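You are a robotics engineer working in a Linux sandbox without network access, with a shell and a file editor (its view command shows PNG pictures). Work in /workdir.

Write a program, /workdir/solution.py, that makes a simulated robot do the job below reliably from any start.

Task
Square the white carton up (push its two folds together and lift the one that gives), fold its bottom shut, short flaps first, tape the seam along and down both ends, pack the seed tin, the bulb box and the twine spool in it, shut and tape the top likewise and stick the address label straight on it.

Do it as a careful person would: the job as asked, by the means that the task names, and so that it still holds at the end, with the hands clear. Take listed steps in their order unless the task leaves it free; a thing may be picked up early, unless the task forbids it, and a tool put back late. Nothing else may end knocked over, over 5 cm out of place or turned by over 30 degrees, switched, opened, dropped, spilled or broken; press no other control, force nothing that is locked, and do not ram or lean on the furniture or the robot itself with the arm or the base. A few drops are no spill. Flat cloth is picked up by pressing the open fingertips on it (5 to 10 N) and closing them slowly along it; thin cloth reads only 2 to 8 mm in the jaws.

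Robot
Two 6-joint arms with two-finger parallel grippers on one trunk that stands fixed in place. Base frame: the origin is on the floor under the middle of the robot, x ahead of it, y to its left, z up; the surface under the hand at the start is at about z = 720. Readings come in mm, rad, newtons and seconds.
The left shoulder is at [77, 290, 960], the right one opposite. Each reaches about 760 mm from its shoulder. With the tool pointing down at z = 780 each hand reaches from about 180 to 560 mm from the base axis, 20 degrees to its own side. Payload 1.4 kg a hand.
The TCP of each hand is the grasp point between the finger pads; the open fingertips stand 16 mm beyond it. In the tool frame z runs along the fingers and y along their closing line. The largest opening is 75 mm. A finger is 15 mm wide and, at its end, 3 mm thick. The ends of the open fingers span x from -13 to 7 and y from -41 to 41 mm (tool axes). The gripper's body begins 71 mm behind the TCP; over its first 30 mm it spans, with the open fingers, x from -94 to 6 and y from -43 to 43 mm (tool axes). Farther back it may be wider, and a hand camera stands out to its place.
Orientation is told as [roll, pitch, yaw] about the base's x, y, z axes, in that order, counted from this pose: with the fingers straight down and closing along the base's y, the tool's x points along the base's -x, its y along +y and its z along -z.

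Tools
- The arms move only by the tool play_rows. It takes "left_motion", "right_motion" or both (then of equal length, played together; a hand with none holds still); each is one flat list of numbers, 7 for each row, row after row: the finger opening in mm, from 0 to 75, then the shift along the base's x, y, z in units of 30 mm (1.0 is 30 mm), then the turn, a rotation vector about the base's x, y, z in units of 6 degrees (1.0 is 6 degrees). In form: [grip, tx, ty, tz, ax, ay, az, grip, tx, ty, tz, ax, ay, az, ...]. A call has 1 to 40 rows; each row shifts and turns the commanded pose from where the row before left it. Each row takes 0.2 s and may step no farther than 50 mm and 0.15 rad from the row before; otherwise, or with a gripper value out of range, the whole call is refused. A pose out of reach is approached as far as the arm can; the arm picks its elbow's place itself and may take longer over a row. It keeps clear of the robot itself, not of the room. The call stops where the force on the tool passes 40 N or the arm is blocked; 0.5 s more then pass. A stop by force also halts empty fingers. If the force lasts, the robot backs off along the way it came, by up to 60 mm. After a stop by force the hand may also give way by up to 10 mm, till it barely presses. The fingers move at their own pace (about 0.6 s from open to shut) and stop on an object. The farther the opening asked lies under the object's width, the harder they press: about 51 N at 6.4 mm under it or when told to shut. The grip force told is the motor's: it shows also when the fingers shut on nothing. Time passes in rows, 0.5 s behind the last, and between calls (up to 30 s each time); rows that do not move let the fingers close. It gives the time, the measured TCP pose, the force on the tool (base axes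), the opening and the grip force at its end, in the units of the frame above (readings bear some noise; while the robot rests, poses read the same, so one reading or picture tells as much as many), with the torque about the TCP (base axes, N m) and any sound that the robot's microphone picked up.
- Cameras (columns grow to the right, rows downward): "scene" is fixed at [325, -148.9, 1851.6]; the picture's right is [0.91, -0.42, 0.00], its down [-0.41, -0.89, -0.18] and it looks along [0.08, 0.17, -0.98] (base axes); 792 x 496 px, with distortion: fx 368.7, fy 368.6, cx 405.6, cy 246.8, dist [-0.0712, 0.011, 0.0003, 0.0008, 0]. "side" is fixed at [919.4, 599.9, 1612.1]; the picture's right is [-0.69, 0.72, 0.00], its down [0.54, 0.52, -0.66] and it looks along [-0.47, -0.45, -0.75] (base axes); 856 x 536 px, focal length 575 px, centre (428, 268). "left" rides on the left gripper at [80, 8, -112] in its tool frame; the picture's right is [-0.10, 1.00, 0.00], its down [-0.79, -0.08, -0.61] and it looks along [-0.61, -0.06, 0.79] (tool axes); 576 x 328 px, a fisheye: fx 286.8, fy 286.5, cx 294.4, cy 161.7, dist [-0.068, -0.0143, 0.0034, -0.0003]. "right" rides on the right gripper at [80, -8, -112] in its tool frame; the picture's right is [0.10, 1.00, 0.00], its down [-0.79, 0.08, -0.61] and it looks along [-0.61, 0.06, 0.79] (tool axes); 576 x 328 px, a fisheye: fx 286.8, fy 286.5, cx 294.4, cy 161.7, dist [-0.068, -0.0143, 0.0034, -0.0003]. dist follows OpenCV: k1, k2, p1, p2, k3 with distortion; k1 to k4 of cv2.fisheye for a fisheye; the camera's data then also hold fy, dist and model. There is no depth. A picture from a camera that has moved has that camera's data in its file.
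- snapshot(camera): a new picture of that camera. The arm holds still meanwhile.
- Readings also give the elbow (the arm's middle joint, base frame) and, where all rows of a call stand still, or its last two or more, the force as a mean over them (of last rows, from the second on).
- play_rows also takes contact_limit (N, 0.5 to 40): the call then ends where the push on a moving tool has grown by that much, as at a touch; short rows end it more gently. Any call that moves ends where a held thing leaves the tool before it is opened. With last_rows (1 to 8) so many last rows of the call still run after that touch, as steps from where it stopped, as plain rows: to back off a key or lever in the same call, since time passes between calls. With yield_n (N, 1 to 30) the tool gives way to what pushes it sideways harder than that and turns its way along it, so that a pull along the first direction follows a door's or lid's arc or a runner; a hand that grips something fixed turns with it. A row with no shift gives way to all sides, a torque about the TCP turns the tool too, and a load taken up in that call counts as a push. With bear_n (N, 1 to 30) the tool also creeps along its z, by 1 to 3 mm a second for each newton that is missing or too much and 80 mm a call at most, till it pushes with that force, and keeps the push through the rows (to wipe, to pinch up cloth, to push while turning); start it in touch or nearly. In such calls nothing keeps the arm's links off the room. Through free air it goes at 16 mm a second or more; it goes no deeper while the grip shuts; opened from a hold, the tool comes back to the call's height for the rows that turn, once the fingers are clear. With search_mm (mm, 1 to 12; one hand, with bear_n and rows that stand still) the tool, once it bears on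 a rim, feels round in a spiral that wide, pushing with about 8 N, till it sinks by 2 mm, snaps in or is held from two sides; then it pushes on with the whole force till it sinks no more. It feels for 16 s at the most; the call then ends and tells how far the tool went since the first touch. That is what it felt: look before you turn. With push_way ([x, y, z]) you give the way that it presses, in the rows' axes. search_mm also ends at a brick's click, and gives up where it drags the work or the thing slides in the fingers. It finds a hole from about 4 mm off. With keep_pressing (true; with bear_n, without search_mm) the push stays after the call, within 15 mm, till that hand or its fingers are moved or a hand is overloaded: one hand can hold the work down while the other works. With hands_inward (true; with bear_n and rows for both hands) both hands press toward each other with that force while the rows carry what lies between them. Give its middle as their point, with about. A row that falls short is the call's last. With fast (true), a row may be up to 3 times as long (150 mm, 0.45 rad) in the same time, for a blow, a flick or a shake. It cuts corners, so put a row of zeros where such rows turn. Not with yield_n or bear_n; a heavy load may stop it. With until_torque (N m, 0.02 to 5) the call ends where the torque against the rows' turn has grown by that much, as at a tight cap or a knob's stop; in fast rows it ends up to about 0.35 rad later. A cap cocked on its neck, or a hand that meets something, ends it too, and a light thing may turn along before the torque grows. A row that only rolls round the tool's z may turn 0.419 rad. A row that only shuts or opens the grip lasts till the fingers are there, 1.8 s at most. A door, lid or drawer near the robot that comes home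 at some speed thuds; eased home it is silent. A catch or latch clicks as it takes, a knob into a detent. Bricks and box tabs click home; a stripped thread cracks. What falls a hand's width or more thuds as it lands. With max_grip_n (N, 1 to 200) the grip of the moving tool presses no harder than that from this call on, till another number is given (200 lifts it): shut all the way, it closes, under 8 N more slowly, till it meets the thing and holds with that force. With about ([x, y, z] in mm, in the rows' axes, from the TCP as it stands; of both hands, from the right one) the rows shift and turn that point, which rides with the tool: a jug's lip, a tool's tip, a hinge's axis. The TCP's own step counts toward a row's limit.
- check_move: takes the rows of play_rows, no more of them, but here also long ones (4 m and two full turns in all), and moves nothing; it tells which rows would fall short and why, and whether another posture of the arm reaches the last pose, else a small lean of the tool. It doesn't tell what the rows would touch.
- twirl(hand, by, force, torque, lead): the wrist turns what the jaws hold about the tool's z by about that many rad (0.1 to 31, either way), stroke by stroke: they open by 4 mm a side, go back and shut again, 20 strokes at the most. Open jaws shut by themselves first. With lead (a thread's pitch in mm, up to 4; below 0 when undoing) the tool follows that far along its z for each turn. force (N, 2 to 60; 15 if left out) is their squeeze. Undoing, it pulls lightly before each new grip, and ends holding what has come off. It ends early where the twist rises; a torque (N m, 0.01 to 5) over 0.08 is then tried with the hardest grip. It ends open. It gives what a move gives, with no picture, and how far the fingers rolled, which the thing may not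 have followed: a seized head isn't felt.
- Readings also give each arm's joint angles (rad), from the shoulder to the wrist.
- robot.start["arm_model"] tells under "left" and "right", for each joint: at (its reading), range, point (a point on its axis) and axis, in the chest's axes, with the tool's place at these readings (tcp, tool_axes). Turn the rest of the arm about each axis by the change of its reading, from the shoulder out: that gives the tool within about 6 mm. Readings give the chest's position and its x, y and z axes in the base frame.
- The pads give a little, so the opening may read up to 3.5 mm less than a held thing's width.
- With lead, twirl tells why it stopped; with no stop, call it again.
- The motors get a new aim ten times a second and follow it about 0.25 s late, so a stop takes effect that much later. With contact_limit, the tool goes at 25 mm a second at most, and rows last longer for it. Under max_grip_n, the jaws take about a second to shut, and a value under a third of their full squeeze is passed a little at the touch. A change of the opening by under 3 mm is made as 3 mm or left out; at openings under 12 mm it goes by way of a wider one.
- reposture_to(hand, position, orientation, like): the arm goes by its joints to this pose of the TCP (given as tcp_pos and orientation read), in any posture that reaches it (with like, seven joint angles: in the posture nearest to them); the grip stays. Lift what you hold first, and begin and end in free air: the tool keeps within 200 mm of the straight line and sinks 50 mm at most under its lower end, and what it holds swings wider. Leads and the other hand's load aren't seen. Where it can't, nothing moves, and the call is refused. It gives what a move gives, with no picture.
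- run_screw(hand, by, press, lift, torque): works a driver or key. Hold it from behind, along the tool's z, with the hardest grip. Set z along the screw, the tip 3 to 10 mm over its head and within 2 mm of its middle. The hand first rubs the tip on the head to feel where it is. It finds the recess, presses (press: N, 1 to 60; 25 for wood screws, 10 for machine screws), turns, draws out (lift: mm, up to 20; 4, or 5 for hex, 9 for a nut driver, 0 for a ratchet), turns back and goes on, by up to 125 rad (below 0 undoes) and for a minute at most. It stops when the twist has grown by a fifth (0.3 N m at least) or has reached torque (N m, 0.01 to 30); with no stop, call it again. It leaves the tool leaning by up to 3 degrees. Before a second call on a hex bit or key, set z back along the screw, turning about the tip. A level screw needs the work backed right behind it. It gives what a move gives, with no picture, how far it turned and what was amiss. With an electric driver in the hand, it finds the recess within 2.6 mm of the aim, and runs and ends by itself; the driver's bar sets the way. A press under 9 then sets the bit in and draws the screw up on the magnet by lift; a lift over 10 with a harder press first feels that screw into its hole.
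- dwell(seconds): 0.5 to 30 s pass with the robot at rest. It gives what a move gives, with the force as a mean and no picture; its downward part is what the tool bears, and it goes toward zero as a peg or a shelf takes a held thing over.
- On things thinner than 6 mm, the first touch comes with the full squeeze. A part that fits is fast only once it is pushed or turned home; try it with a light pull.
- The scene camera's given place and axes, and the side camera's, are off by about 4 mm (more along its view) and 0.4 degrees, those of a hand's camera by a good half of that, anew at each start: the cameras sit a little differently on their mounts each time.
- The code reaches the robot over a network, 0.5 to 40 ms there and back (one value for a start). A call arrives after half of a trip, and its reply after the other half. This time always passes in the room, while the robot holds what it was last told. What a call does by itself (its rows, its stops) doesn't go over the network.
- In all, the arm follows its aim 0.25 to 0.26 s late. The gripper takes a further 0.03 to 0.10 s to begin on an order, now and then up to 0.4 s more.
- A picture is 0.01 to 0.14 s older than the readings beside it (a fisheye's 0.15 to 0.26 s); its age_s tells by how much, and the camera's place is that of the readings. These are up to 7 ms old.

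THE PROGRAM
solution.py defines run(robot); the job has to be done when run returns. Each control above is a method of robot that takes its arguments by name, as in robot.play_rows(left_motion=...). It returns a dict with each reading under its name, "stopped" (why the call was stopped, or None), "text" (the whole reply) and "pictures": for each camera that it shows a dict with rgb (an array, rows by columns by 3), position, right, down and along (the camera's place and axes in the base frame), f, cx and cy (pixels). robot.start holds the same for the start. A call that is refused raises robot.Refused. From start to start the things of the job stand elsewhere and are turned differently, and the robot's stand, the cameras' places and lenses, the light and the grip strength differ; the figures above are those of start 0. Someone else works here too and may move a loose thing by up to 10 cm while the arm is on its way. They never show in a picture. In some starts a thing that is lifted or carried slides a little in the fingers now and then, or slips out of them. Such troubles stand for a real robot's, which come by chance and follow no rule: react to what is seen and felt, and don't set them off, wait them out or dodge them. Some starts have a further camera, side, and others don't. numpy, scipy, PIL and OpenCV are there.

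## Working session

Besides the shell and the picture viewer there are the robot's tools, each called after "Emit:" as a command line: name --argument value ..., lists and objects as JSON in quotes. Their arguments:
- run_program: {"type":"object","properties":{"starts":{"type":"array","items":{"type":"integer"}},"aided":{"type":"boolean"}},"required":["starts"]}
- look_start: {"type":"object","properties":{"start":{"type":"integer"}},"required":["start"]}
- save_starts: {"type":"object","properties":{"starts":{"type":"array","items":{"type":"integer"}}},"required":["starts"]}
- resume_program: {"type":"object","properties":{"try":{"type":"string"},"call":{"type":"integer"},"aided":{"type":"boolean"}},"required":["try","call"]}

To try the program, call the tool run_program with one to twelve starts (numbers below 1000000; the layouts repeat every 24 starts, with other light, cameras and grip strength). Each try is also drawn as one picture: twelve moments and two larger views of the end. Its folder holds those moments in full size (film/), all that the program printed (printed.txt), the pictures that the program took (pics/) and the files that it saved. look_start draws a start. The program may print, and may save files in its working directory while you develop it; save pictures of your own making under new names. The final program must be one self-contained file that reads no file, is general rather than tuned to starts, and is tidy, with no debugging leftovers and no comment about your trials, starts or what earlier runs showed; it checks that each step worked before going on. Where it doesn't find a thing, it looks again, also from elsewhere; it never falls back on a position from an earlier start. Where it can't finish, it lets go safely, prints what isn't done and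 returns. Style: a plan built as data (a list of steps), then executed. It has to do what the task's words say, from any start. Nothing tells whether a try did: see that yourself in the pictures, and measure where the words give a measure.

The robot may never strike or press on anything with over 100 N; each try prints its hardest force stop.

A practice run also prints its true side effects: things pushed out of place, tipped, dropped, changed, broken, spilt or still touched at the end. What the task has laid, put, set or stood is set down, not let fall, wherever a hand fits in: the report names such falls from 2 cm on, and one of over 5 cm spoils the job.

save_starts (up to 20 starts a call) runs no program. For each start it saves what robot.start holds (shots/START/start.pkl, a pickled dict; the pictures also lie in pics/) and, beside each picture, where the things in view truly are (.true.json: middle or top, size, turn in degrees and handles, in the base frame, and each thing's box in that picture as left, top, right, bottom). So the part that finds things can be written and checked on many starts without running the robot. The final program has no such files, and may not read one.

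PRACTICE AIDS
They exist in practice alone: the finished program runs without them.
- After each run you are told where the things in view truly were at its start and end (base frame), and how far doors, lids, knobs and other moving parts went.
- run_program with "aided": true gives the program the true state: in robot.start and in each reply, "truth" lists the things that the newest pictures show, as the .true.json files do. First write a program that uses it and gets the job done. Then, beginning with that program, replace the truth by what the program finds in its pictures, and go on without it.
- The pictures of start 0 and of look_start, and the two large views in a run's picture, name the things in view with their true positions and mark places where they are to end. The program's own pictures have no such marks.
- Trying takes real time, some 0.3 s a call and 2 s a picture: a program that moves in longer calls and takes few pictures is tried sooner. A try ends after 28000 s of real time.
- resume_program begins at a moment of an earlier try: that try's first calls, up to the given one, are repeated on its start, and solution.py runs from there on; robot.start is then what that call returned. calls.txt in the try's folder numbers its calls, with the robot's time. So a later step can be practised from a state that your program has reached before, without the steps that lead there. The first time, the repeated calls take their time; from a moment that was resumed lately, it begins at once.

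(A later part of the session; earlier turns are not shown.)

```bash
cd /workdir/dev; cat src/55_steps*
```

```text
# ---------------------------------------------------------------- the steps

# Where the carton stands for folding and taping, for turning over and for packing: there both arms reach best.
FOLDING, FLIPPING, PACKING = on_table(476, 25, 44), on_table(465, 0, 90), on_table(440, -25, 40)
ELBOW_ROOM = block(np.eye(4), (300, 660), (-235, 250), (TABLE, TABLE + 60))
FLOOR = 6 - HEIGHT / 2


def pinch(carton, index, angle, along, heading, lean, up=40.0, out=0.0):
    """The fingers astride a flap."""
    return carton.flap(index, angle) @ tool((0, along, up), heading, lean) @ shift(z=-out)


def short_pinch(carton, arm, lean, out=0.0):
    """The fingers astride the short flap on the arm's own side; drawn back, they point away from the shoulder."""
    hand = pinch(carton, 1 - arm.side, 0, 8 * arm.side, -90 * arm.side, lean, 50, out)
    tilt = out / 2.4 * hand[:2, 1] @ unit(arm.base[:2] - hand[:2, 3])
    return hand @ shift(z=FINGERTIP) @ rx(tilt) @ shift(z=-FINGERTIP)


def flap_push(carton, index, angle, up, along):
    """A point on a creased flap's outer face, and the push that holds the flap at that angle."""
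    flap = carton.flap(index, angle)
    moment = (250, 320)[index % 2] * np.clip((angle - carton.flaps[index]) / 29, 0, 1)
    return carry(flap, [3, along, up]), -flap[:3, 0] * moment / up


def pin(flat, y, z):
    return flat @ tool((-65, y, z), 80, 40, -80)


def hook(flat, angle):
    """The open hand over the carton, with one finger slanting in under the fold that is lifted to an angle."""
    fold = (28 + 150 * cos(angle), -26, 150 * sin(angle) - angle / 10)
    return flat @ tool(fold, 180, np.interp(angle, [0, 7, 18, 90, 140], [17, 32, 42, 46, 60]), -90) @ shift(y=35)


def spindle(carton, arm, up, roll, apart=0.0):
    """The shut fingertips on the end wall on the arm's own side, with the carton raised and rolled between them."""
    pivot = shift(z=up) @ carton.wall(1 - arm.side) @ shift(1.5 + apart, -4 * arm.side, -25)
    askew = bearing(pivot[:, 0]) - bearing(carton.pose[:2, 3] - (60, 0)) - 90 * arm.side
    return pivot @ rz(-askew / 2) @ rx(-45 * arm.side) @ tool((0, 0, 0), 180, 71 - apart / 2, arm.side * (165 - roll))


def holding(carton, turn=48, tilt=75):
    """The shut fingertips on the top, well beside the seam."""
    return carton.seam @ tool((-55, -60, 1), turn, tilt)


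def top_grasp(name, turn, tilt, lean=0.0, along=0.0):
    """The hand across the top of a thing, in the thing's frame."""
    return rz(turn) @ shift(along, 0, SIZES[name][2] - 17) @ rx(lean) @ tool((0, 0, 0), 0, tilt)


def gun_grasp(along, tilt, turn):
    """The hand across the gun's handle, from the gun's place on the table."""
    return GUN_REST @ shift(along, HANDLE) @ rz(turn) @ ry(180 - tilt)


CARRYING, FETCHING, TAPING = gun_grasp(-206, 15, 0), gun_grasp(-206, 30, 0), gun_grasp(-186, -5, 180)
# The hand is nearly as long as the carton; its tilt and the place of its grip bring a box to the far end.
BOX_GRIPS = [(turn, tilt, 0, along) for tilt, along in ((8, -26), (12, -18), (4, -34)) for turn in (0, 180)]
SPOOL_GRIPS = [(turn, -16) for turn in range(0, 360, 15)]
HOLDS = ((48, 75), (48, 65), (40, 70), (48, 55), (32, 70), (40, 55), (24, 65))
DOWN = (0, -5.5)    # the roller's push that makes the tape stick
ROLLING = ((50, 0), (55, 30), (50, 60), (40, 90), (28, 135), (10, 184), (-27, 184))


def stuffing(name):
    """Balls that fill a thing's lower half."""
    if name == GUN:
        return moved(GUN_REST, GUN_SHAPE)
    x, y = np.array(SIZES[name][:2]) / (2.6 if name == SPOOL else 2) - 8
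    return np.c_[cuboid((-x, x), (-y, y), [10]), np.full(9, 10)]


class Job(Bench):
    """The steps of the job. Each looks first, may be begun anew, and raises Failed unless it has worked."""

    def __init__(self, robot):
        super().__init__(robot)
        self.homes = {}     # where each thing was first taken from
        self.gun_park = self.flat_goal = self.folding = self.flipping = self.packing = None
        self.weight = 1.7   # the carton's, in N
        self.failures = 0   # of the step at hand
        self.hub = None     # how the gun's hub showed when the fingers shut on it
        self.rise = 0.0     # how much higher than reckoned the gun's roller meets the carton

    def recover(self):
        """Back out of any touch, put back what is still held, and draw the arms in."""
        for arm in self.arms:
            if arm.taken is None or arm.width < 10:
                arm.unload()
            if not arm.parked:
                here, grip = arm.pose, None if arm.taken or arm.width < 0.5 else min(75, arm.width + 20)
                with suppress(Failed):
                    self.move({arm: Order(here, grip), "rows": 3})
                    self.move({arm: shift(z=70) @ here if arm.taken else shift(z=15) @ here @ shift(z=-55)}, speed=60)
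        for arm in self.arms:
            if arm.taken:
                self.set_down(arm, *arm.taken)
        self.park()

    # ---- loose things

    def close_on(self, arm, name, grasp, width, force):
        """Come down on a thing from just above it and grip it."""
        pose = self.things[name] @ grasp
        self.move({arm: pose @ shift(z=-58), "speed": 100}, {arm: pose @ shift(z=-30)}, speed=50)
        self.settle(arm, within=2)
        self.move({arm: pose}, speed=30)
        if arm.lag @ pose[:3, 2] > 9:
            raise Failed(f"a finger came down on the {name}")
        self.shut(force, arm)
        if abs(arm.width + 1 - width) > 5:
            raise Failed(f"the {name} is not in the fingers")

    def lift(self, arm, name, grasp):
        """Raise a gripped thing where there is room; one that can roll is first taken away from the table's edge."""
        pose = self.things.pop(name)
        self.homes.setdefault(name, pose)
        arm.taken = name, pose, grasp
        arm.held = moved(inverse(grasp), stuffing(name))
        arm.load = WEIGHTS[name], carry(inverse(grasp), (-125, 42, 29) if name == GUN else (0, 0, 18))
        starts = [(0, 0, 25), (-22, 0, 25), (0, 22 * arm.side, 25)]
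        if name == SPOOL and pose[0, 3] < 440:
            starts[:0] = [(50, 0, 12), (45, -35, 12), (35, -60, 12), (25, 0, 12)]
        ways = [[shift(x, y, z) @ pose @ grasp for z in (up, 65)] for x, y, up in starts]
        way = max(ways, key=lambda way: min(10, arm.ease(way, arm.width, self.obstacles()[1:])))
        self.move(*({arm: hand} for hand in way), speed=70)

    def pick(self, arm, name, grips):
        """Take a small thing, after a close look at it where that can be had; tell by which of the grips."""
        for looks in range(4):
            pose = self.things[name]
            grip = arm.choose(grips, lambda g: [shift(z=z) @ pose @ top_grasp(name, *g) for z in (0, 65)], 75,
                              self.obstacles(name), 12 if name == SPOOL else 7)
            grasp = top_grasp(name, *grip)
            views = [arm.swung(pose @ grasp, angle) @ shift(22, 0, -105) for angle in (0, 8, 16, 24, 32, -8)]
            self.go({arm: Order(max(views, key=lambda view: min(10, arm.ease([view], 75, self.obstacles()))), 75)})
            seen = find_thing(self.glance(arm)[0], name) if looks < 3 else pose
            if seen is None or norm((seen - pose)[:2, 3]) > 35:
                self.park(arm)
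                self.see(name)
                continue
            turn = wrap(difference(pose, seen)[5], 180) * (name != SPOOL)
            self.things[name] = on_table(*seen[:2, 3], bearing(pose[:, 0]) + turn)
            if norm((seen - pose)[:2, 3]) < 18 and abs(turn) < 8:
                break
        self.close_on(arm, name, grasp, SIZES[name][1], 12)
        self.lift(arm, name, grasp)
        return grip

    def set_down(self, arm, name, pose, grasp):
        """Bring a thing level over its place, lower it there and let go."""
        hand = pose @ grasp
        higher = np.clip((arm.goal - hand)[2, 3] - 65, 0, 85)
        self.go({arm: arm.swung(shift(z=65 + higher) @ hand, higher / 8)}, 150)
        self.move({arm: shift(z=14) @ hand}, speed=80)
        arm.unload()
        self.move({arm: shift(z=-2) @ hand}, speed=25)
        if norm(arm.lag) > 15:      # it rests on something: stop pressing before letting go
            hand = arm.pose
            self.move({arm: hand})
        self.move({arm: Order(grip=min(75, arm.width + 28)), "rows": 4}, {arm: shift(z=65) @ hand})
        self.things[name] = pose

    def shift_thing(self, arm, name, keep_free):
        """Move a small thing to a free place within easy reach."""
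        old, turns = self.things[name], range(0, 360, 45 if name == SPOOL else 180)
        grips = [(turn, tilt, lean) for lean in (0, 8, -8, 18, -18) for tilt in (0, 15, 30, 45) for turn in turns]
        grasp = top_grasp(name, *self.pick(arm, name, grips))
        places = [on_table(x, arm.side * y, yaw) for x in range(400, 500, 20) for y in range(280, 541, 20)
                  for yaw in (90, -90, 45, -135, 135, -45, 0, 180)]
        places.sort(key=lambda place: norm((place - old)[:2, 3]))
        place = arm.choose(places, lambda p: [p @ grasp], 75, self.around() + keep_free, 22)
        self.set_down(arm, name, place, grasp)
        self.park(arm)
        self.see(name)

    def packer(self, name):
        """The arm that packs a thing, and its grips for that."""
        return (self.left, SPOOL_GRIPS) if name == SPOOL else (self.right, BOX_GRIPS)

    def make_room(self, name):
        """Move a thing that lies in the way of the work, or too far off to be taken with the hand upright."""
        pose, (arm, grips) = self.see(name), self.packer(name)
        ease = max(arm.ease([shift(z=z) @ pose @ top_grasp(name, *grip) for z in (0, 65)], 75, self.around(name, TIN))
                   for grip in grips)
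        if gap(moved(pose, stuffing(name)), [ELBOW_ROOM]) < 0 or ease < (0 if name == SPOOL else 6):
            feeder = block(self.things[FEEDER], (-130, 90), (-95, 95), (0, 75))
            self.shift_thing(arm, name, [ELBOW_ROOM, self.flat_block(self.flat), feeder])

    @staticmethod
    def flat_block(flat, swing=0):
        return block(flat, (-182 - swing, 182), (-128, 128), (0, 60))

    # ---- the tape gun

    def push_gun(self, tips, blocks):
        """Take the shut left fingertips along some points, of which the first and the last are above the gun."""
        left = self.left

        def way(posture):
            return [tool(tip, bearing(tip - left.base), *posture) for tip in tips]
        above, *push = way(left.choose(product((15, 30, 42, 54, 65), (0, 90, -90)), way, 0, blocks, 8))
        self.go({left: Order(above, 0)})
        self.move(*({left: hand} for hand in push), speed=40)
        self.park()

    def swing_gun(self):
        """Push the gun's handle round its hub, toward the shoulder."""
        pose = self.things[GUN]
        turn = np.clip(wrap(bearing(carry(pose, HUB) - self.left.base) - bearing(pose[:, 0])), -65, 65)
        way = [(0, 38, 110), (0, 38, 20), (0, 12, 20), (0.33, 12, 20), (0.67, 12, 20), (1, 12, 20), (1, 30, 110)]
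        tips = [carry(pose @ shift(*HUB) @ rz(part * turn), (-240, HANDLE + np.sign(turn) * aside, up) - HUB)
                for part, aside, up in way]
        self.push_gun(tips, self.obstacles(GUN) + solids(GUN, pose)[2:])

    def grip_gun(self, grasp):
        self.go({self.left: Order(self.things[GUN] @ grasp @ shift(z=-85), 60)})
        self.close_on(self.left, GUN, grasp, 22, 200)

    def ready_gun(self, wanted=None):
        """Take the gun to its parking place, where every grasp is in reach, unless it lies well for the wanted one."""
        def ease(grasp):
            return self.left.ease([self.things[GUN] @ shift(z=up) @ grasp for up in (0, 65)], 60, self.obstacles(GUN))
        upset = find_upset_gun(self.scene())
        if upset is not None:   # tip it back onto the side that it lay on
            self.push_gun(carry(upset, [(0, 65, 190), (0, 65, 88), (0, -35, 88), (0, -35, 150)]), self.obstacles(GUN))
        in_the_way = gap(moved(self.see(GUN), stuffing(GUN)), [ELBOW_ROOM]) < 0
        if wanted is not None and ease(wanted) > 0 and not in_the_way:
            return
        for swings in range(4):
            grasp = max((CARRYING, FETCHING, TAPING), key=lambda grasp: min(0, ease(grasp)))
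            if ease(grasp) > -6 * swings - 3:
                self.grip_gun(grasp)
                self.lift(self.left, GUN, grasp)
                self.set_down(self.left, GUN, self.gun_park, grasp)
                self.park()
                self.see(GUN)
                return
            self.swing_gun()
            self.see(GUN)
        raise Failed("the tape gun is out of reach")

    def see_hub(self):
        return hub_outline(self.glance(self.left)[0], self.left.pose @ inverse(TAPING))

    def check_gun(self):
        if np.median(abs(self.see_hub() - self.hub)) > 3.6:
            raise Failed("the tape gun has slid in the fingers")

    def clear_of_feeder(self, place, height, hands):
        """The place, swung round the robot until the carton and the right hand have room beside the feeder."""
        feeder = self.around(GUN, SPOOL, TIN, BULBS)
        corners = np.c_[cuboid((-LENGTH / 2, LENGTH / 2), (-WIDTH / 2, WIDTH / 2), [70]), np.full(9, 20)]

        def room(pose):
            ease = self.right.ease(hands(Carton(pose @ shift(z=height))), 0, feeder)
            return min(12, gap(moved(pose, corners), feeder), ease)
        return max((shift(60) @ rz(angle) @ shift(-60) @ place for angle in range(0, 19, 2)), key=room)

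    def choose_places(self):
        """Where to work on the carton, and where to lay the gun so that the hand can take it either way round."""
        right = self.right
        self.flat_goal = right.choose([on_table(530, y, -90 - (y - 20) / 4) for y in range(40, 111, 10)],
                                      lambda flat: [hook(flat @ shift(22, 10), angle) for angle in (0, 7, 139)], 70,
                                      self.around(GUN, SPOOL))
        self.folding = self.clear_of_feeder(FOLDING, HEIGHT / 2, lambda carton: [holding(carton)])
        self.packing = self.clear_of_feeder(PACKING, HEIGHT / 2, lambda carton: [short_pinch(carton, right, 20)])
        self.flipping = self.clear_of_feeder(FLIPPING, HEIGHT / 2 + FLAP,
                                             lambda carton: [spindle(carton, right, *stage) for stage in ROLLING])
        keep_free = [self.flat_block(self.flat), self.flat_block(self.flat_goal, 55),
                     block(self.flipping, (0, 255), (-100, 80), (0, 60))]
        places = [on_table(x, y, yaw) @ shift(195, -HANDLE) for y in range(420, 581, 20)
                  for x in range(380, 541, 20) for yaw in (-60, -45, -75, -30)]
        picture = self.scene()
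        places = [p for p in places if carry(p, [-125, 42, 0])[1] < 540
                  and self.left.ease([p @ shift(z=z) @ g for z in (0, 65) for g in (CARRYING, TAPING)], 60, FIXED) > 8]
        places.sort(key=lambda p: not picture.shows(carry(p, outline(GUN))))
< truncated lines 282-584 >
...   raise Failed("the left long flap took no crease")
        self.press_flaps({self.left: (LEFT, -20, -90, 0, 50), **finger}, 93, 46)

    # ---- taping

    def roller(self, along, up, pitch, push=(0, 0), speed=40.0):
        """A leg that takes the gun's roller to a place in the plane of the seam.

        The handle is ahead, raised by the pitch, or by more where the arm would not reach it.
        """
        seam = self.carton.seam
        place, grasp = seam @ shift(along, 3, up + self.rise - 11), rz(180) @ rx(90) @ inverse(GUN_REST) @ TAPING
        hand = max((place @ ry(-pitch - more) @ grasp for more in range(0, 17, 4)),
                   key=lambda pose: min(0.15, self.left.joints_for(pose)[1]))
        return {self.left: Order(hand, push=push[0] * seam[:3, 0] + push[1] * Z), "rows": 2, "speed": speed}

    def roll_on(self, *legs):
        """Play legs that end with the roller on the carton's top, and note its height there."""
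        self.move(*legs)
        self.rise = np.clip(self.rise - self.left.lag[2], -6, 14)

    def run_out(self):
        """Roll the tape on to the far end and down it, and cut it off. The roller goes round the edge out of touch."""
        at, back, self.heard = self.roller, (-5, 0), ""
        self.roll_on(at(57, 12, 45, DOWN), at(102, 12, 25, DOWN))
        if "rip" not in self.heard:
            raise Failed("no tape comes off the gun")
        for up in (-8, -15):
            self.move(at(102, 15, 25), at(123, 15, 20))
            self.move(at(123, up, 20))
            self.move(at(117, up, 20, back, 20))
            if self.left.lag[2] > -11:
                break
        else:
            raise Failed("the roller does not get round the edge")
        self.move(at(117, -55, 20, back))
        self.move(*(at(117, -52, pitch, (-4, 0)) for pitch in (35, 48, 60)))
        self.move(at(157, -45, 60), at(157, 80, 55, speed=100))

    def first_strip(self):
        """Squeeze the roof flat between the right hand's fingers, and tape its far half down."""
        seam, at = self.carton.seam, self.roller

        def astride(angle, force, up=0.0):
            hand = seam @ tool((-80, 0, 60 * cos(angle) + 2 + up), 0, 55)
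            return {self.right: Order(hand, min(75, 154 - 120 * sin(angle)), -force * Z)}
        self.go(astride(30, 0, 50))
        self.move(astride(30, 0, 15))
        self.move(*map(astride, range(40, 91, 10), (1, 3, 6, 9, 12, 15)), speed=30)
        if self.right.tip[2] > seam[2, 3] + 12:
            raise Failed("the long flaps do not shut")
        self.glimpse(dict.fromkeys(range(4), SHUT))
        self.go({self.left: at(17, 60, 45)[self.left]}, 150)
        self.move(at(17, 22, 45))
        self.check_gun()
        self.roll_on(at(17, 12, 45, DOWN, 15))
        self.run_out()
        self.move({self.right: shift(z=45) @ self.right.goal})

    def whole_strip(self):
        """Hold the carton down beside the seam, and tape from the near end over the seam to the far end."""
        at, on = self.roller, (5, 0)
        track = block(self.carton.seam, (-180, 180), (-25, 25), (-60, 240))
        hold = self.right.choose([holding(self.carton, *way) for way in HOLDS],
                                 lambda pose: [pose, shift(z=50) @ pose], 0, [track, *self.around()])
        self.go({self.right: Order(shift(z=35) @ hold, 0)})
        self.touch(self.right, hold, 19)
        self.glimpse({})
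        self.go({self.left: at(-137, 70, 70)[self.left]}, 150)
        self.check_gun()
        self.move(at(-132, -45, 75, speed=100), at(-117, -45, 75, on, 15), at(-117, -6, 75, on))
        if self.left.lag @ self.carton.seam[:3, 0] < -13:
            raise Failed("the carton slides away from the roller")
        self.move(at(-117, min(self.left.lag[2], 14) - 4, 75, on))
        self.move(at(-121, 0, 75), at(-121, 18, 70))
        self.move(at(-88, 18, 50))
        self.roll_on(at(-88, 12, 50, DOWN, 15))
        self.move(at(-47, 12, 45, DOWN))
        self.run_out()
        self.move({self.right: shift(z=50) @ hold})

    def seam_taped(self, start, share):
        picture = self.glimpse({})
        return taped(picture, self.carton.seam, range(start, 98, 3)) > share

    def ends_taped(self):
        """Look at both end walls with the hand cameras."""
        walls = dict(zip(self.arms, map(self.carton.wall, (FAR, NEAR))))
        views = {arm: [arm.view(carry(wall, [0, 0, 25]), bearing(-wall[:, 0]) + arm.side * aside, tilt, 0, distance)
                       for aside in (30, 45, 58, 70) for tilt in (25, 35, 15) for distance in (260, 310)]
                 for arm, wall in walls.items()}
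        self.go({arm: Order(arm.choose(views[arm], lambda view: [view], 75, self.obstacles(), 20), 75)
                 for arm in self.arms})
        shares = [taped(picture, wall @ ry(90), range(-40, -16, 2))
                  for picture, wall in zip(self.glance(*self.arms), walls.values())]
        self.park()
        return min(shares) > 0.9

    def tape(self):
        self.ready_gun(TAPING)
        if self.carton.flaps[LEFT] == SHUT and not self.seam_taped(45, 0.5):
            self.carton = self.carton.folded({LEFT: 46, RIGHT: 46})
        if self.carton.flaps[LEFT] == SHUT:
            self.slide_carton(self.folding, 1.5)
        self.grip_gun(TAPING)
        self.hub = self.see_hub()
        if abs(np.median(self.hub) - 38) > 10:
            raise Failed("the fingers are not in their place on the tape gun")
        self.lift(self.left, GUN, TAPING)
        self.check_gun()
        self.left.point = (inverse(TAPING) @ GUN_REST)[:3, 3]
        if self.see_carton().flaps[LEFT] != SHUT:
            self.first_strip()
        self.whole_strip()
        self.left.point = Z * FINGERTIP
        try:
            self.set_down(self.left, GUN, self.gun_park, TAPING)
        except Failed as trouble:
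            print(f"Laying the tape gun down: {trouble}.")
            self.recover()
            self.ready_gun(CARRYING)
        self.park()
        if not (self.seam_taped(-96, 0.95) and self.ends_taped()):
            raise Failed("the tape has gaps")

    # ---- turning over and packing

    def slide_carton(self, place, slack=1.0):
        """Slide the carton, whose upper end is shut, to a place."""
        for _ in range(4):
            seam = self.see_carton().seam
            goal = shift(z=seam[2, 3] - TABLE) @ place
            if close(seam, goal, 20 * slack, 6 * slack):
                return self.carton
            self.outcomes = [self.carton, self.carton._replace(pose=shift(z=-HEIGHT / 2) @ goal)]
            self.slide(seam, goal, [(85, 40, 0), (-85, -40, 0)], 1, 40, 32, 2.35 * self.weight)
        raise Failed("the carton would not slide to its place")

    def line_up(self):
        return self.slide_carton(self.flipping)

    def turn_over(self):
        """Lift the carton between two fingertips on its ends, and roll it upright with them."""
        if self.see_carton().flaps[LEFT] != SHUT:
            return
        carton = self.line_up()

        def hands(up, roll, force=0.0, apart=0.0):
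            return {arm: Order(spindle(carton, arm, up, roll, apart), 0, -force * carton.wall(1 - arm.side)[:3, 0])
                    for arm in self.arms}
        self.go(hands(60, 0, apart=55))
        self.move(hands(0, 0, apart=20), {**hands(0, 0), "speed": 30}, {**hands(0, 0, 7), "rows": 4})
        for arm in self.arms:
            arm.load = (self.weight / 2, arm.point)
        self.move(*(hands(up, roll, 7) for up, roll in ROLLING[:-1]), {**hands(*ROLLING[-1], 7), "speed": 40}, speed=65)
        for arm in self.arms:
            arm.unload()
        self.move({**hands(-27, 184), "rows": 3}, hands(10, 175, apart=45))
        self.carton = Carton(shift(z=2 - FLAP) @ carton.pose, 90, (0,) * 4 + (90,) * 4)
        self.park()
        if taped(self.scene(), carton.seam, range(-60, 60, 3)) > 0.5:
            self.carton = carton
            raise Failed("the carton did not turn")
        self.see_carton()

    def shows_inside(self, picture, name):
        level = self.carton.pose @ shift(z=FLOOR + SIZES[name][2])
        points = grid(level, range(-100, 101, 4), range(-70, 71, 4)).reshape(-1, 3)
        points = points[in_sight(points, picture.pose[:3, 3], self.carton.panels())]
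        mask = ndimage.binary_opening(TINTS[name](*balanced(picture)), np.ones((11, 11) if picture.fisheye else (3, 3)))
        return 16 * read_at(mask, picture.project(points), 0).sum() > 650

    def inside(self, name):
        """Whether a thing lies in the open carton; where a wall may hide it from above, a hand looks in."""
        if self.shows_inside(self.glimpse({}), name):
            return True
        arm, floor = self.packer(name)[0], carry(self.carton.pose, FLOOR * Z)
        views = [arm.view(floor, bearing(floor - arm.base), tilt, 0, distance)
                 for tilt in (0, 6, 12) for distance in (410, 385)]
        self.go({arm: Order(arm.choose(views, lambda view: [view], 75, self.obstacles(), 16), 75)})
        picture, = self.glance(arm)
        self.park(arm)
        return self.shows_inside(picture, name)

    def lower_into(self, arm, grasp, along, across, lean):
        """Take a thing in through the middle of the opening and set it down at one side, with the hand leaning."""
        def hand(up, share=1.0, swing=0.0):
            place = shift(along * (0.6 + 0.4 * share), across * share, FLOOR + up + 28 * abs(sin(lean)))
            return {arm: arm.swung(self.carton.pose @ place @ rx(lean * share) @ grasp, swing)}
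        way = [hand(205, 0, 20), hand(110, 0.5, 7), hand(55)]
        self.go(way[0], 170)
        self.move(*way[1:], hand(12), speed=60)
        if arm.lag[2] < -15:
            self.move(*way[::-1], speed=60)
            raise Failed("the hand is stuck in the carton")
        arm.unload()
        self.move(hand(-2), speed=25)
        self.move({arm: Order(grip=arm.width + 13), "rows": 4})
        self.move(*way[::-1], speed=90)
        self.park(arm)

    def pack(self, name, along, across, lean):
        self.turn(self.packing)
        if not (self.failures and self.inside(name)):
            if self.failures:
                self.make_room(name)
            self.see(name)
            arm, grips = self.packer(name)
            grip = self.pick(arm, name, grips)
            self.lower_into(arm, top_grasp(name, 0, *grip[1:]), along, across, lean)
            if not self.inside(name):
                raise Failed(f"the {name} does not show in the carton")
        self.weight += WEIGHTS[name]

    # ---- the label

    def stick_label(self):
        """Peel the label off by its free end, lay it on the top, and dab it down with the other hand."""
        left, right = self.arms
        goal = self.see_carton().seam @ shift(0, -26, 1.5)
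        label = self.see(LABEL) @ shift(z=SIZES[LABEL][2])
        pattern = face_view(self.scene(), label, 104, 66)

        def hand(frame, grip, up=0.0):
            pitch, heading, roll = grip
            return frame @ shift(3 * min(self.failures, 2) - 46, 0, up) @ ry(pitch) @ tool((0, 0, 0), heading, 90, roll)

        def dab(along, up, force=0.0):
            return {left: Order(goal @ tool((along, 10, up), -105, 28), 0, -force * Z), "speed": 20 if force else 100}
        grip = right.choose(product((20, 28, 36, 44), (0, 20, -20, 40, -40), (-90, 90)),
                            lambda g: [hand(label @ shift(-35), g), hand(label, g), hand(label, g, 90),
                                       hand(goal, g, 70), hand(goal @ shift(-40), g, 14)],
                            24, self.obstacles(LABEL, FEEDER), 10)
        self.go({right: Order(hand(label @ shift(-45), grip, 50), 24)})
        self.move({right: hand(label @ shift(-35), grip)})
        self.settle(right, within=2)
        self.move({right: hand(label, grip)}, speed=30)
        self.shut(20, right)
        self.move({right: hand(label, grip, 50), "speed": 30}, {right: hand(label, grip, 110)}, speed=60)
        del self.things[LABEL]
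        self.go({right: hand(goal @ shift(10), grip, 100)}, 120)
        if find_print(self.scene(), label, pattern) is not None:
            raise Failed("the label stayed on the feeder")
        self.move({right: hand(goal @ shift(11), grip, 55)}, speed=60)
        self.move({right: hand(goal @ shift(4), grip, 25)}, {right: hand(goal, grip, 4)}, speed=30)
        self.go({left: dab(38, 60)[left]})
        self.move(dab(38, 15), dab(38, 0, 4))
        self.move(dab(38, 20), dab(-3, 15), dab(-3, 0, 7))
        self.move({right: Order(hand(goal, grip, 7), 8), "rows": 3},
                  {right: hand(goal @ shift(-40), grip, 7)}, speed=20)
        self.move({right: hand(goal @ shift(-60), grip, 50)})
        self.park(right)
        self.move(dab(-3, 20), dab(-40, 15), dab(-40, 0, 5))
        self.move(dab(-40, 60))
        self.park()
        turn = find_print(self.scene(), self.see_carton().seam, pattern)
        if turn is None or abs(turn) > 8:
            raise Failed("the label does not lie straight on the carton")


def closing(end):
    return [(f"crease the short {end} flaps", Job.crease_short_flaps),
            (f"fold the short {end} flaps", Job.press_short_flaps),
            (f"tuck the short {end} flaps in", Job.tuck_short_flaps),
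            (f"fold the long {end} flaps", Job.fold_long_flaps),
            (f"tape the {end}", Job.tape)]


PLAN = [
    ("calibrate the arms", Job.calibrate_arms),
    ("find the things", Job.survey),
    ("make room beside the bulb box", Job.make_room, BULBS),
    ("make room beside the seed tin", Job.make_room, TIN),
    ("choose the working places", Job.choose_places),
    ("lay the tape gun ready", Job.ready_gun),
    ("slide the flat carton to its place", Job.place_flat),
    ("square the carton up", Job.square_up),
    ("stand it bottom up", Job.stand_up),
    *closing("bottom"),
    ("line the carton up", Job.line_up),
    ("turn it over", Job.turn_over),
    ("pack the seed tin", Job.pack, TIN, 44, 41, 16),
    ("pack the bulb box", Job.pack, BULBS, 44, -41, -16),
    ("pack the twine spool", Job.pack, SPOOL, -46, -21, -11),
    *closing("top"),
    ("put the tape gun back", Job.return_gun),
    ("stick the label on", Job.stick_label),
]


def attempt(job, what, step, *arguments, tries=6):
    """Do a step; after a failure, let go and begin it anew. Tell whether it has worked."""
    for job.failures in range(tries):
        try:
            step(job, *arguments)
            return True
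        except (Failed, job.robot.Refused) as trouble:
            print(f"Trying to {what}: {trouble}.")
            with suppress(Failed, job.robot.Refused):
                job.recover()
    return False


def run(robot):
    job = Job(robot)
    for index, step in enumerate(PLAN):
        if not attempt(job, *step):
            print("Not done:", "; ".join(what for what, *_ in PLAN[index:]))
            return
    print("The carton is packed, taped and labelled.")
```

```bash
cd /workdir/dev; cat src/50_job*; cat src/35_things.py; grep -n "def view" -A14 src/20_arm.py; cat exp_in.py
```

```text
# ---------------------------------------------------------------- knowing the table

# Views of the flat carton for calibration: inward heading, tilt, roll, the camera's distance.
VIEWS = ((95, 40, -5, 400), (65, 30, 35, 350), (5, 55, 125, 390), (-20, 55, 175, 300),
         (-20, 30, 15, 360), (65, 10, -65, 370), (90, 50, -165, 400), (60, 55, -120, 380))
FIXED = [block(np.eye(4), (230, 2000), (-1500, 1500), (0, TABLE)), block(np.eye(4), (-200, 153), (-360, 360), (0, 960))]
UNSURVEYED = block(np.eye(4), (230, 2000), (-1500, 1500), (TABLE, TABLE + 65))


class Bench(Rig):
    """The rig, and what is known about the things on the table."""

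    def __init__(self, robot):
        super().__init__(robot)
        self.flat = self.carton = None
        self.outcomes = []      # the ways in which the carton may have come to lie since it was last seen
        self.things, self.board = {}, []

    def around(self, *without):
        """The board and the things on the table as blocks."""
        parts = [part for name, pose in self.things.items() if name not in without for part in solids(name, pose)]
        return self.board + (parts if self.things else [UNSURVEYED])

    def obstacles(self, *without):
        """All that an arm can run into, without the named things and the numbered panels of the carton."""
        panels = self.carton.panels() if self.carton else []
        return FIXED + self.around(*without) + [panel for i, panel in enumerate(panels) if i not in without]

    def go(self, orders, speed=240.0):
        self.travel({arm: as_order(order) for arm, order in orders.items()}, self.obstacles(), speed)

    def park(self, *arms):
        away = [arm for arm in arms or self.arms if not arm.parked]
        if away:
            self.go({arm: PARKED for arm in away})
        for arm in away:
            self.anchor(arm, PARKED)

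    def overviews(self):
        """Pictures from above: as things are, then with the arms out of the way on this side or that."""
        yield self.scene()
        for swing in (0, -0.5, 0.5):
            self.go({arm: PARKED + [swing, 0, 0, 0, 0, 0] for arm in self.arms})
            yield self.scene()

    def close_views(self):
        """Pictures of the table from the hands."""
        for x, y in ((420, 480), (600, 450), (420, 250), (620, 220)):
            views = {}
            for arm in self.arms:
                target = np.array([x, arm.side * y, TABLE])
                poses = [arm.view(target, bearing(target - arm.base), tilt, 0, distance)
                         for distance in (380, 450) for tilt in (5, 20)]
                views[arm] = Order(arm.choose(poses, lambda pose: [pose], 75, self.obstacles()), 75)
            self.go(views)
            yield from self.glance(*self.arms)

    def search(self, what, finder, more=()):
        for picture in chain(self.overviews(), more):
            found = finder(picture)
            if found is not None:
                return found
        raise Failed(f"the {what} is not to be seen")

    def see_flat(self):
        self.flat = self.search("flat carton", find_flat)
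        return self.flat

    def see_lying(self):
        """The pose that the lying carton would have if flat, and how far it is open."""
        self.flat, self.carton = self.search("carton", lambda picture: find_lying(picture, self.flat, self.clutter()))
        return self.flat, self.carton.corner if self.carton else 0

    def see_carton(self):
        guesses = self.outcomes or [self.carton]
        self.carton = self.search("carton", lambda picture: find_carton(picture, guesses, self.clutter()))
        self.outcomes = []
        return self.carton

    def glimpse(self, flaps):
        """Look at the carton, whose flaps should be at these angles now, past the arms; give the picture."""
        guess, picture = self.carton.folded(flaps), self.scene()
        self.carton = find_carton(picture, [guess], self.clutter()) or guess
        return picture

    def see(self, name):
        pose = self.things[name] = self.search(name, lambda picture: find_thing(picture, name), self.close_views())
        if name == LABEL:   # its free end is toward the robot
            self.things[LABEL] = pose @ rz(0 if pose[:2, 0] @ pose[:2, 3] > 0 else 180)
            self.things[FEEDER] = self.things[LABEL] @ shift(26)
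        return self.things[name]

    def clutter(self):
        """What to disregard in a picture, as balls: the arms, and the board if it could pass for the shut carton."""
        parts = [arm.shape(arm.joints, arm.grip) for arm in self.arms]
        if self.carton and self.carton.flaps[LEFT] == SHUT:
            parts += [moved(pose, beads((-x, 15 - y, up, 15), (-x, y - 15, up, 15), 14))
                      for pose, (x, y, z) in self.board for up in np.arange(20 - z, z, 30)]
        return np.vstack(parts)

    def calibrate_arms(self):
        """Find the scene camera's distance and each arm's errors from views of the flat carton, whose size is known."""
        for arm in self.arms:
            self.anchor(arm, PARKED)
        self.scene_pose = self.search("flat carton", lambda picture: locate_flat(picture, True)[0])
        self.board = find_board(self.scene(), self.see_flat())
        for arm in self.arms:
            flat, views, stuck = self.see_flat(), [], np.zeros(6)
            for heading, tilt, roll, distance in VIEWS:
                poses = [arm.view(flat[:3, 3] + (x, 0, 10), -arm.side * heading, tilt, -arm.side * roll, distance)
                         for x in (0, 40, -30, 80)]
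                poses = [pose for pose in poses if arm.ease([pose], 75, self.obstacles()) > 10]
                if poses:
                    self.go({arm: Order(poses[0], 75)})
                    views.append((*self.glance(arm), arm.bent))
                    stuck += np.clip(arm.aim - arm.joints, -0.01, 0.01) * arm.way
            arm.friction = arm.friction + stuck / (len(views) + 4)
            self.park(arm)
            if not calibrate(arm, views, flat):
                raise Failed(f"the {arm.name} arm could not be calibrated")

    def survey(self):
        for name in (LABEL, TIN, BULBS, SPOOL, GUN):
            self.see(name)
# ---------------------------------------------------------------- the loose things
# A thing's frame lies on the table under its middle, x along its length.

TIN, BULBS, SPOOL, FEEDER, LABEL, GUN = "seed tin", "bulb box", "twine spool", "feeder", "label", "tape gun"
UPSET_GUN = "tape gun on its edge"
SIZES = {TIN: (95, 56, 28), BULBS: (105, 55, 40), SPOOL: (52, 52, 40), FEEDER: (118, 120, 75), LABEL: (114, 76, 75)}
WEIGHTS = {TIN: 1.1, BULBS: 1.5, SPOOL: 0.5, GUN: 4.0}
GUN_REST, GUN_ON_EDGE = shift(z=29), shift(z=55) @ ry(-21) @ rx(-90) @ shift(*-HUB)
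COMPASS = np.array([(cos(a), sin(a)) for a in range(0, 360, 10)])
WORKTOP = grid(shift(z=TABLE), np.arange(230, 900, 10.0), np.arange(-740, 740, 10.0))

# Tests on red, green and blue, taken relative to the table's.
TINTS = {
    TIN: lambda r, g, b: (g > 1.14 * r) & (g > 1.14 * b) & (g > 0.2),
    BULBS: lambda r, g, b: (b > 1.25 * g) & (r > 1.08 * g) & (b > r) & (b > 0.2),
    SPOOL: lambda r, g, b: (r > 1.33 * b) & (g > 0.74 * r) & (g > 1.15 * b) & (r > 0.3),
    LABEL: lambda r, g, b: (b > 1.3) & (b > 0.8 * r),
    GUN: lambda r, g, b: (r > 2.1 * g) & (b > 0.62 * g) & (r > 0.3),
    UPSET_GUN: lambda r, g, b: (r > 1.9 * b) & (r > 1.35 * g) & (r > 0.25),
}


def cuboid(xs, ys, zs):
    return np.array([(x, y, z) for x in np.linspace(*xs, 3) for y in np.linspace(*ys, 3) for z in zs])


def ring(x, y, z, radius):
    return np.c_[radius * COMPASS + (x, y), np.full(len(COMPASS), z)]


def outline(name):
    """Points that span the coloured part of a thing."""
    handle = cuboid((-294, -171), (HANDLE - 10.5, HANDLE + 10.5), (-16, 16))
    if name == GUN:
        return carry(GUN_REST, np.vstack([handle, ring(*HUB[:2], 26, 37)]))
    if name == UPSET_GUN:
        rolls = [ring(*axis, z, radius) for axis, radius in ((HUB[:2], 55), ((0, 0), ROLLER + 3)) for z in (-24, 24)]
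        return carry(GUN_ON_EDGE, np.vstack([handle, *rolls]))
    length, width, height = SIZES[name]
    if name == SPOOL:
        return np.vstack([ring(0, 0, z, width / 2) for z in (0, height)])
    return cuboid((-length / 2, length / 2), (-width / 2, width / 2), (height * (name == LABEL), height))


def solids(name, pose):
    """A thing on the table as blocks."""
    if name == GUN:
        return [block(pose, (-296, -160), (HANDLE - 12, HANDLE + 12), (0, 46)),
                block(pose, (-70, 13), (-13, 45), (0, 58)),
                *(block(pose @ shift(*HUB) @ rz(a), (-55, 55), (-23, 23), (0, 58)) for a in (0, 45, 90, 135))]
    length, width, height = SIZES[name]
    return [block(pose, (-length / 2, length / 2), (-width / 2, width / 2), ((height - 1) * (name == LABEL), height))]


def balanced(picture):
    """The picture's red, green and blue relative to the table's."""
    colours = picture.colours(WORKTOP[20:-20, 15:-15]).reshape(-1, 3)
    return np.moveaxis(picture.rgb / np.median(colours[colours.min(1) > 25], 0), 2, 0)


def patches(picture, name, neck):
    """The sizeable patches of a thing's colour over the table, parted where they are narrower than a neck.

    Each comes as its pixels, about where it is, and a pixel's size there.
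    """
    table = WORKTOP.reshape(-1, 3) + 25 * Z
    seen = picture.project(table)
    scales = norm(table - picture.pose[:3, 3], axis=1) / picture.focal[0]
    mask = TINTS[name](*balanced(picture))
    mask = ndimage.binary_propagation(ndimage.binary_erosion(mask), np.ones((3, 3)), mask)
    depth = ndimage.distance_transform_edt(ndimage.binary_fill_holes(mask) if name == LABEL else mask, scales.min())
    reach, nearest = ndimage.distance_transform_edt(depth <= neck / 2, scales.min(), return_indices=True)
    labels = ndimage.label(reach <= (scales.min() if name in SIZES else 25 + neck / 2))[0][tuple(nearest)]
    labels *= mask & (reach <= 0.8 * neck)
    for label in np.flatnonzero(np.bincount(labels[labels > 0]) > 40):
        pixels = np.argwhere(labels == label)[:, ::-1]
        distances = norm(seen - pixels.mean(0), axis=1)
        scale = scales[distances.argmin()]
        sharp = scale < 1.8 or not picture.fisheye
        if sharp and distances.min() * scale < 13 and 900 < len(pixels) * scale ** 2 < 24000:
            yield pixels, table[distances.argmin()], scale


def fit_thing(picture, name, pixels, place, scale):
    """How badly a thing's outline matches the hull of a patch at best, and its pose then."""
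    points, hull = outline(name), (pixels @ COMPASS.T).max(0)

    def pose(x):
        return on_table(*x[:3]) @ shift(*-points.mean(0)[:2])

    def misfit(x):
        return np.r_[((picture.project(carry(pose(x), points)) @ COMPASS.T).max(0) - hull) * scale + x[3], x[3]]
    fit = min((least_squares(misfit, [*place[:2], yaw, 0], loss="soft_l1", f_scale=2, max_nfev=25)
               for yaw in range(0, 180 if name in SIZES else 360, 60)), key=lambda fit: norm(fit.fun))
    return np.sqrt(np.mean(fit.fun ** 2)), pose(fit.x)


def find_thing(picture, name):
    """A thing's pose from its coloured patch, or None."""
    for neck in (0, 14, 28):
        fits = [fit_thing(picture, name, *patch) for patch in patches(picture, name, neck)]
        error, pose = min(fits, key=lambda fit: fit[0], default=(np.inf, None))
        if error < {LABEL: 2.0, UPSET_GUN: 4.5}.get(name, 3.5):
            return pose
    return None


def find_upset_gun(picture):
    """The place under the gun's hub if it stands on its roll, or None. The red handle tells it from a strip of tape."""
    pose = find_thing(picture, UPSET_GUN)
    if pose is None:
        return None
    handle = picture.project(carry(pose @ GUN_ON_EDGE, [(-232, HANDLE, 0)]))
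    return pose if read_at(TINTS[GUN](*balanced(picture)), handle, 0).all() else None


def hub_outline(picture, gun):
    """At what radius the dark ring round the gun's hub shows, in the directions toward the handle."""
    radii = np.arange(22, 52, 0.25)
    spokes = [ring(*HUB[:2], 55, radius)[12:25] for radius in radii]
    return radii[picture.colours(carry(gun, spokes)).sum(2).argmin(0)]


def face_view(picture, face, length, width):
    """A piece of a flat face, in grey and as if seen from straight above."""
    points = grid(face, np.arange(-length, length, 4) / 2, np.arange(-width, width, 4) / 2)
    return np.float32(picture.colours(points).mean(2))


def find_print(picture, face, pattern):
    """By how much a pattern is turned on a face, or None if it does not show there."""
    views = {turn: face_view(picture, face @ rz(turn), 220, 180) for turn in range(-45, 46)}
    match, turn = max((cv2.matchTemplate(views[turn], pattern, cv2.TM_CCOEFF_NORMED).max(), turn) for turn in views)
    return turn if match > 0.6 else None


def find_board(picture, flat):
    """The instruction board that leans behind the work, as blocks."""
    points = grid(shift(z=TABLE), np.arange(620, 1000, 4.0), np.arange(-500, 500, 4.0))
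    inside = (abs(carry(inverse(flat), points))[..., :2] < [192, 139]).all(-1)
    bright = (read_at(balanced(picture).min(0), picture.project(points)) > 1.25) & ~inside
    labels, count = ndimage.label(ndimage.binary_opening(ndimage.binary_fill_holes(bright), iterations=2))
    if not count:
        return []
    board = labels == np.bincount(labels[labels > 0]).argmax()
    x, y = points[board.any(1), board.argmax(1)[board.any(1)], :2].T
    line = least_squares(lambda k: np.polyval(k, y) - x, [0, np.median(x)], loss="cauchy", f_scale=4)
    y = y[abs(line.fun) < 60]
    foot = on_table(line.x[1], 0, -np.degrees(np.arctan(line.x[0])))
    return [block(foot @ ry(25), (0, 150), (y.min(), y.max()), (0, 300))]
145:    def view(self, target, heading, tilt, roll, distance):
146-        """The pose from which the hand's camera sees a point just ahead of the fingers."""
147-        hand = tool((0, 0, 0), heading, tilt, roll)
148-        eye = target - hand[:3, :3] @ unit([-0.42, 0, 0.9]) * distance
149-        return shift(*(eye - (hand @ self.mount)[:3, 3])) @ hand
150-
151-    def swung(self, pose, angle):
152-        """The pose with the fingers swung outward, away from the shoulder, which takes less reach."""
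153-        return nudged(pose, np.r_[0, 0, 0, angle * unit(np.cross(pose[:3, 3] - self.base, Z))])
154-
155-    def ease(self, poses, opening, blocks):
156-        """How easily the arm takes some poses: the least of its room in mm and its joints' margin in 0.01 rad."""
157-        joints, margins = zip(*map(self.joints_for, poses))
158-        if min(margins) < 0:
159-            return 100 * min(margins) - 10
def shows_inside(self,picture,name):
    out={}
    for n in (TIN,BULBS,SPOOL):
        level = self.carton.pose @ shift(z=FLOOR + SIZES[n][2])
        points = grid(level, range(-100, 101, 4), range(-70, 71, 4)).reshape(-1, 3)
        points = points[in_sight(points, picture.pose[:3, 3], self.carton.panels())]
        mask = ndimage.binary_opening(TINTS[n](*balanced(picture)), np.ones((11, 11) if picture.fisheye else (3, 3)))
        out[n]=int(16 * read_at(mask, picture.project(points), 0).sum())
    log('areas','hand' if picture.fisheye else 'scene',out)
    return picture.fisheye and out[name]>650
Job.shows_inside=shows_inside
_pack=Job.pack
def pack(j,name,*a):
    j.turn(j.packing); j.inside(name); _pack(j,name,*a)
for i in (16,17,18): PLAN[i]=(PLAN[i][0],pack,*PLAN[i][2:])
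```

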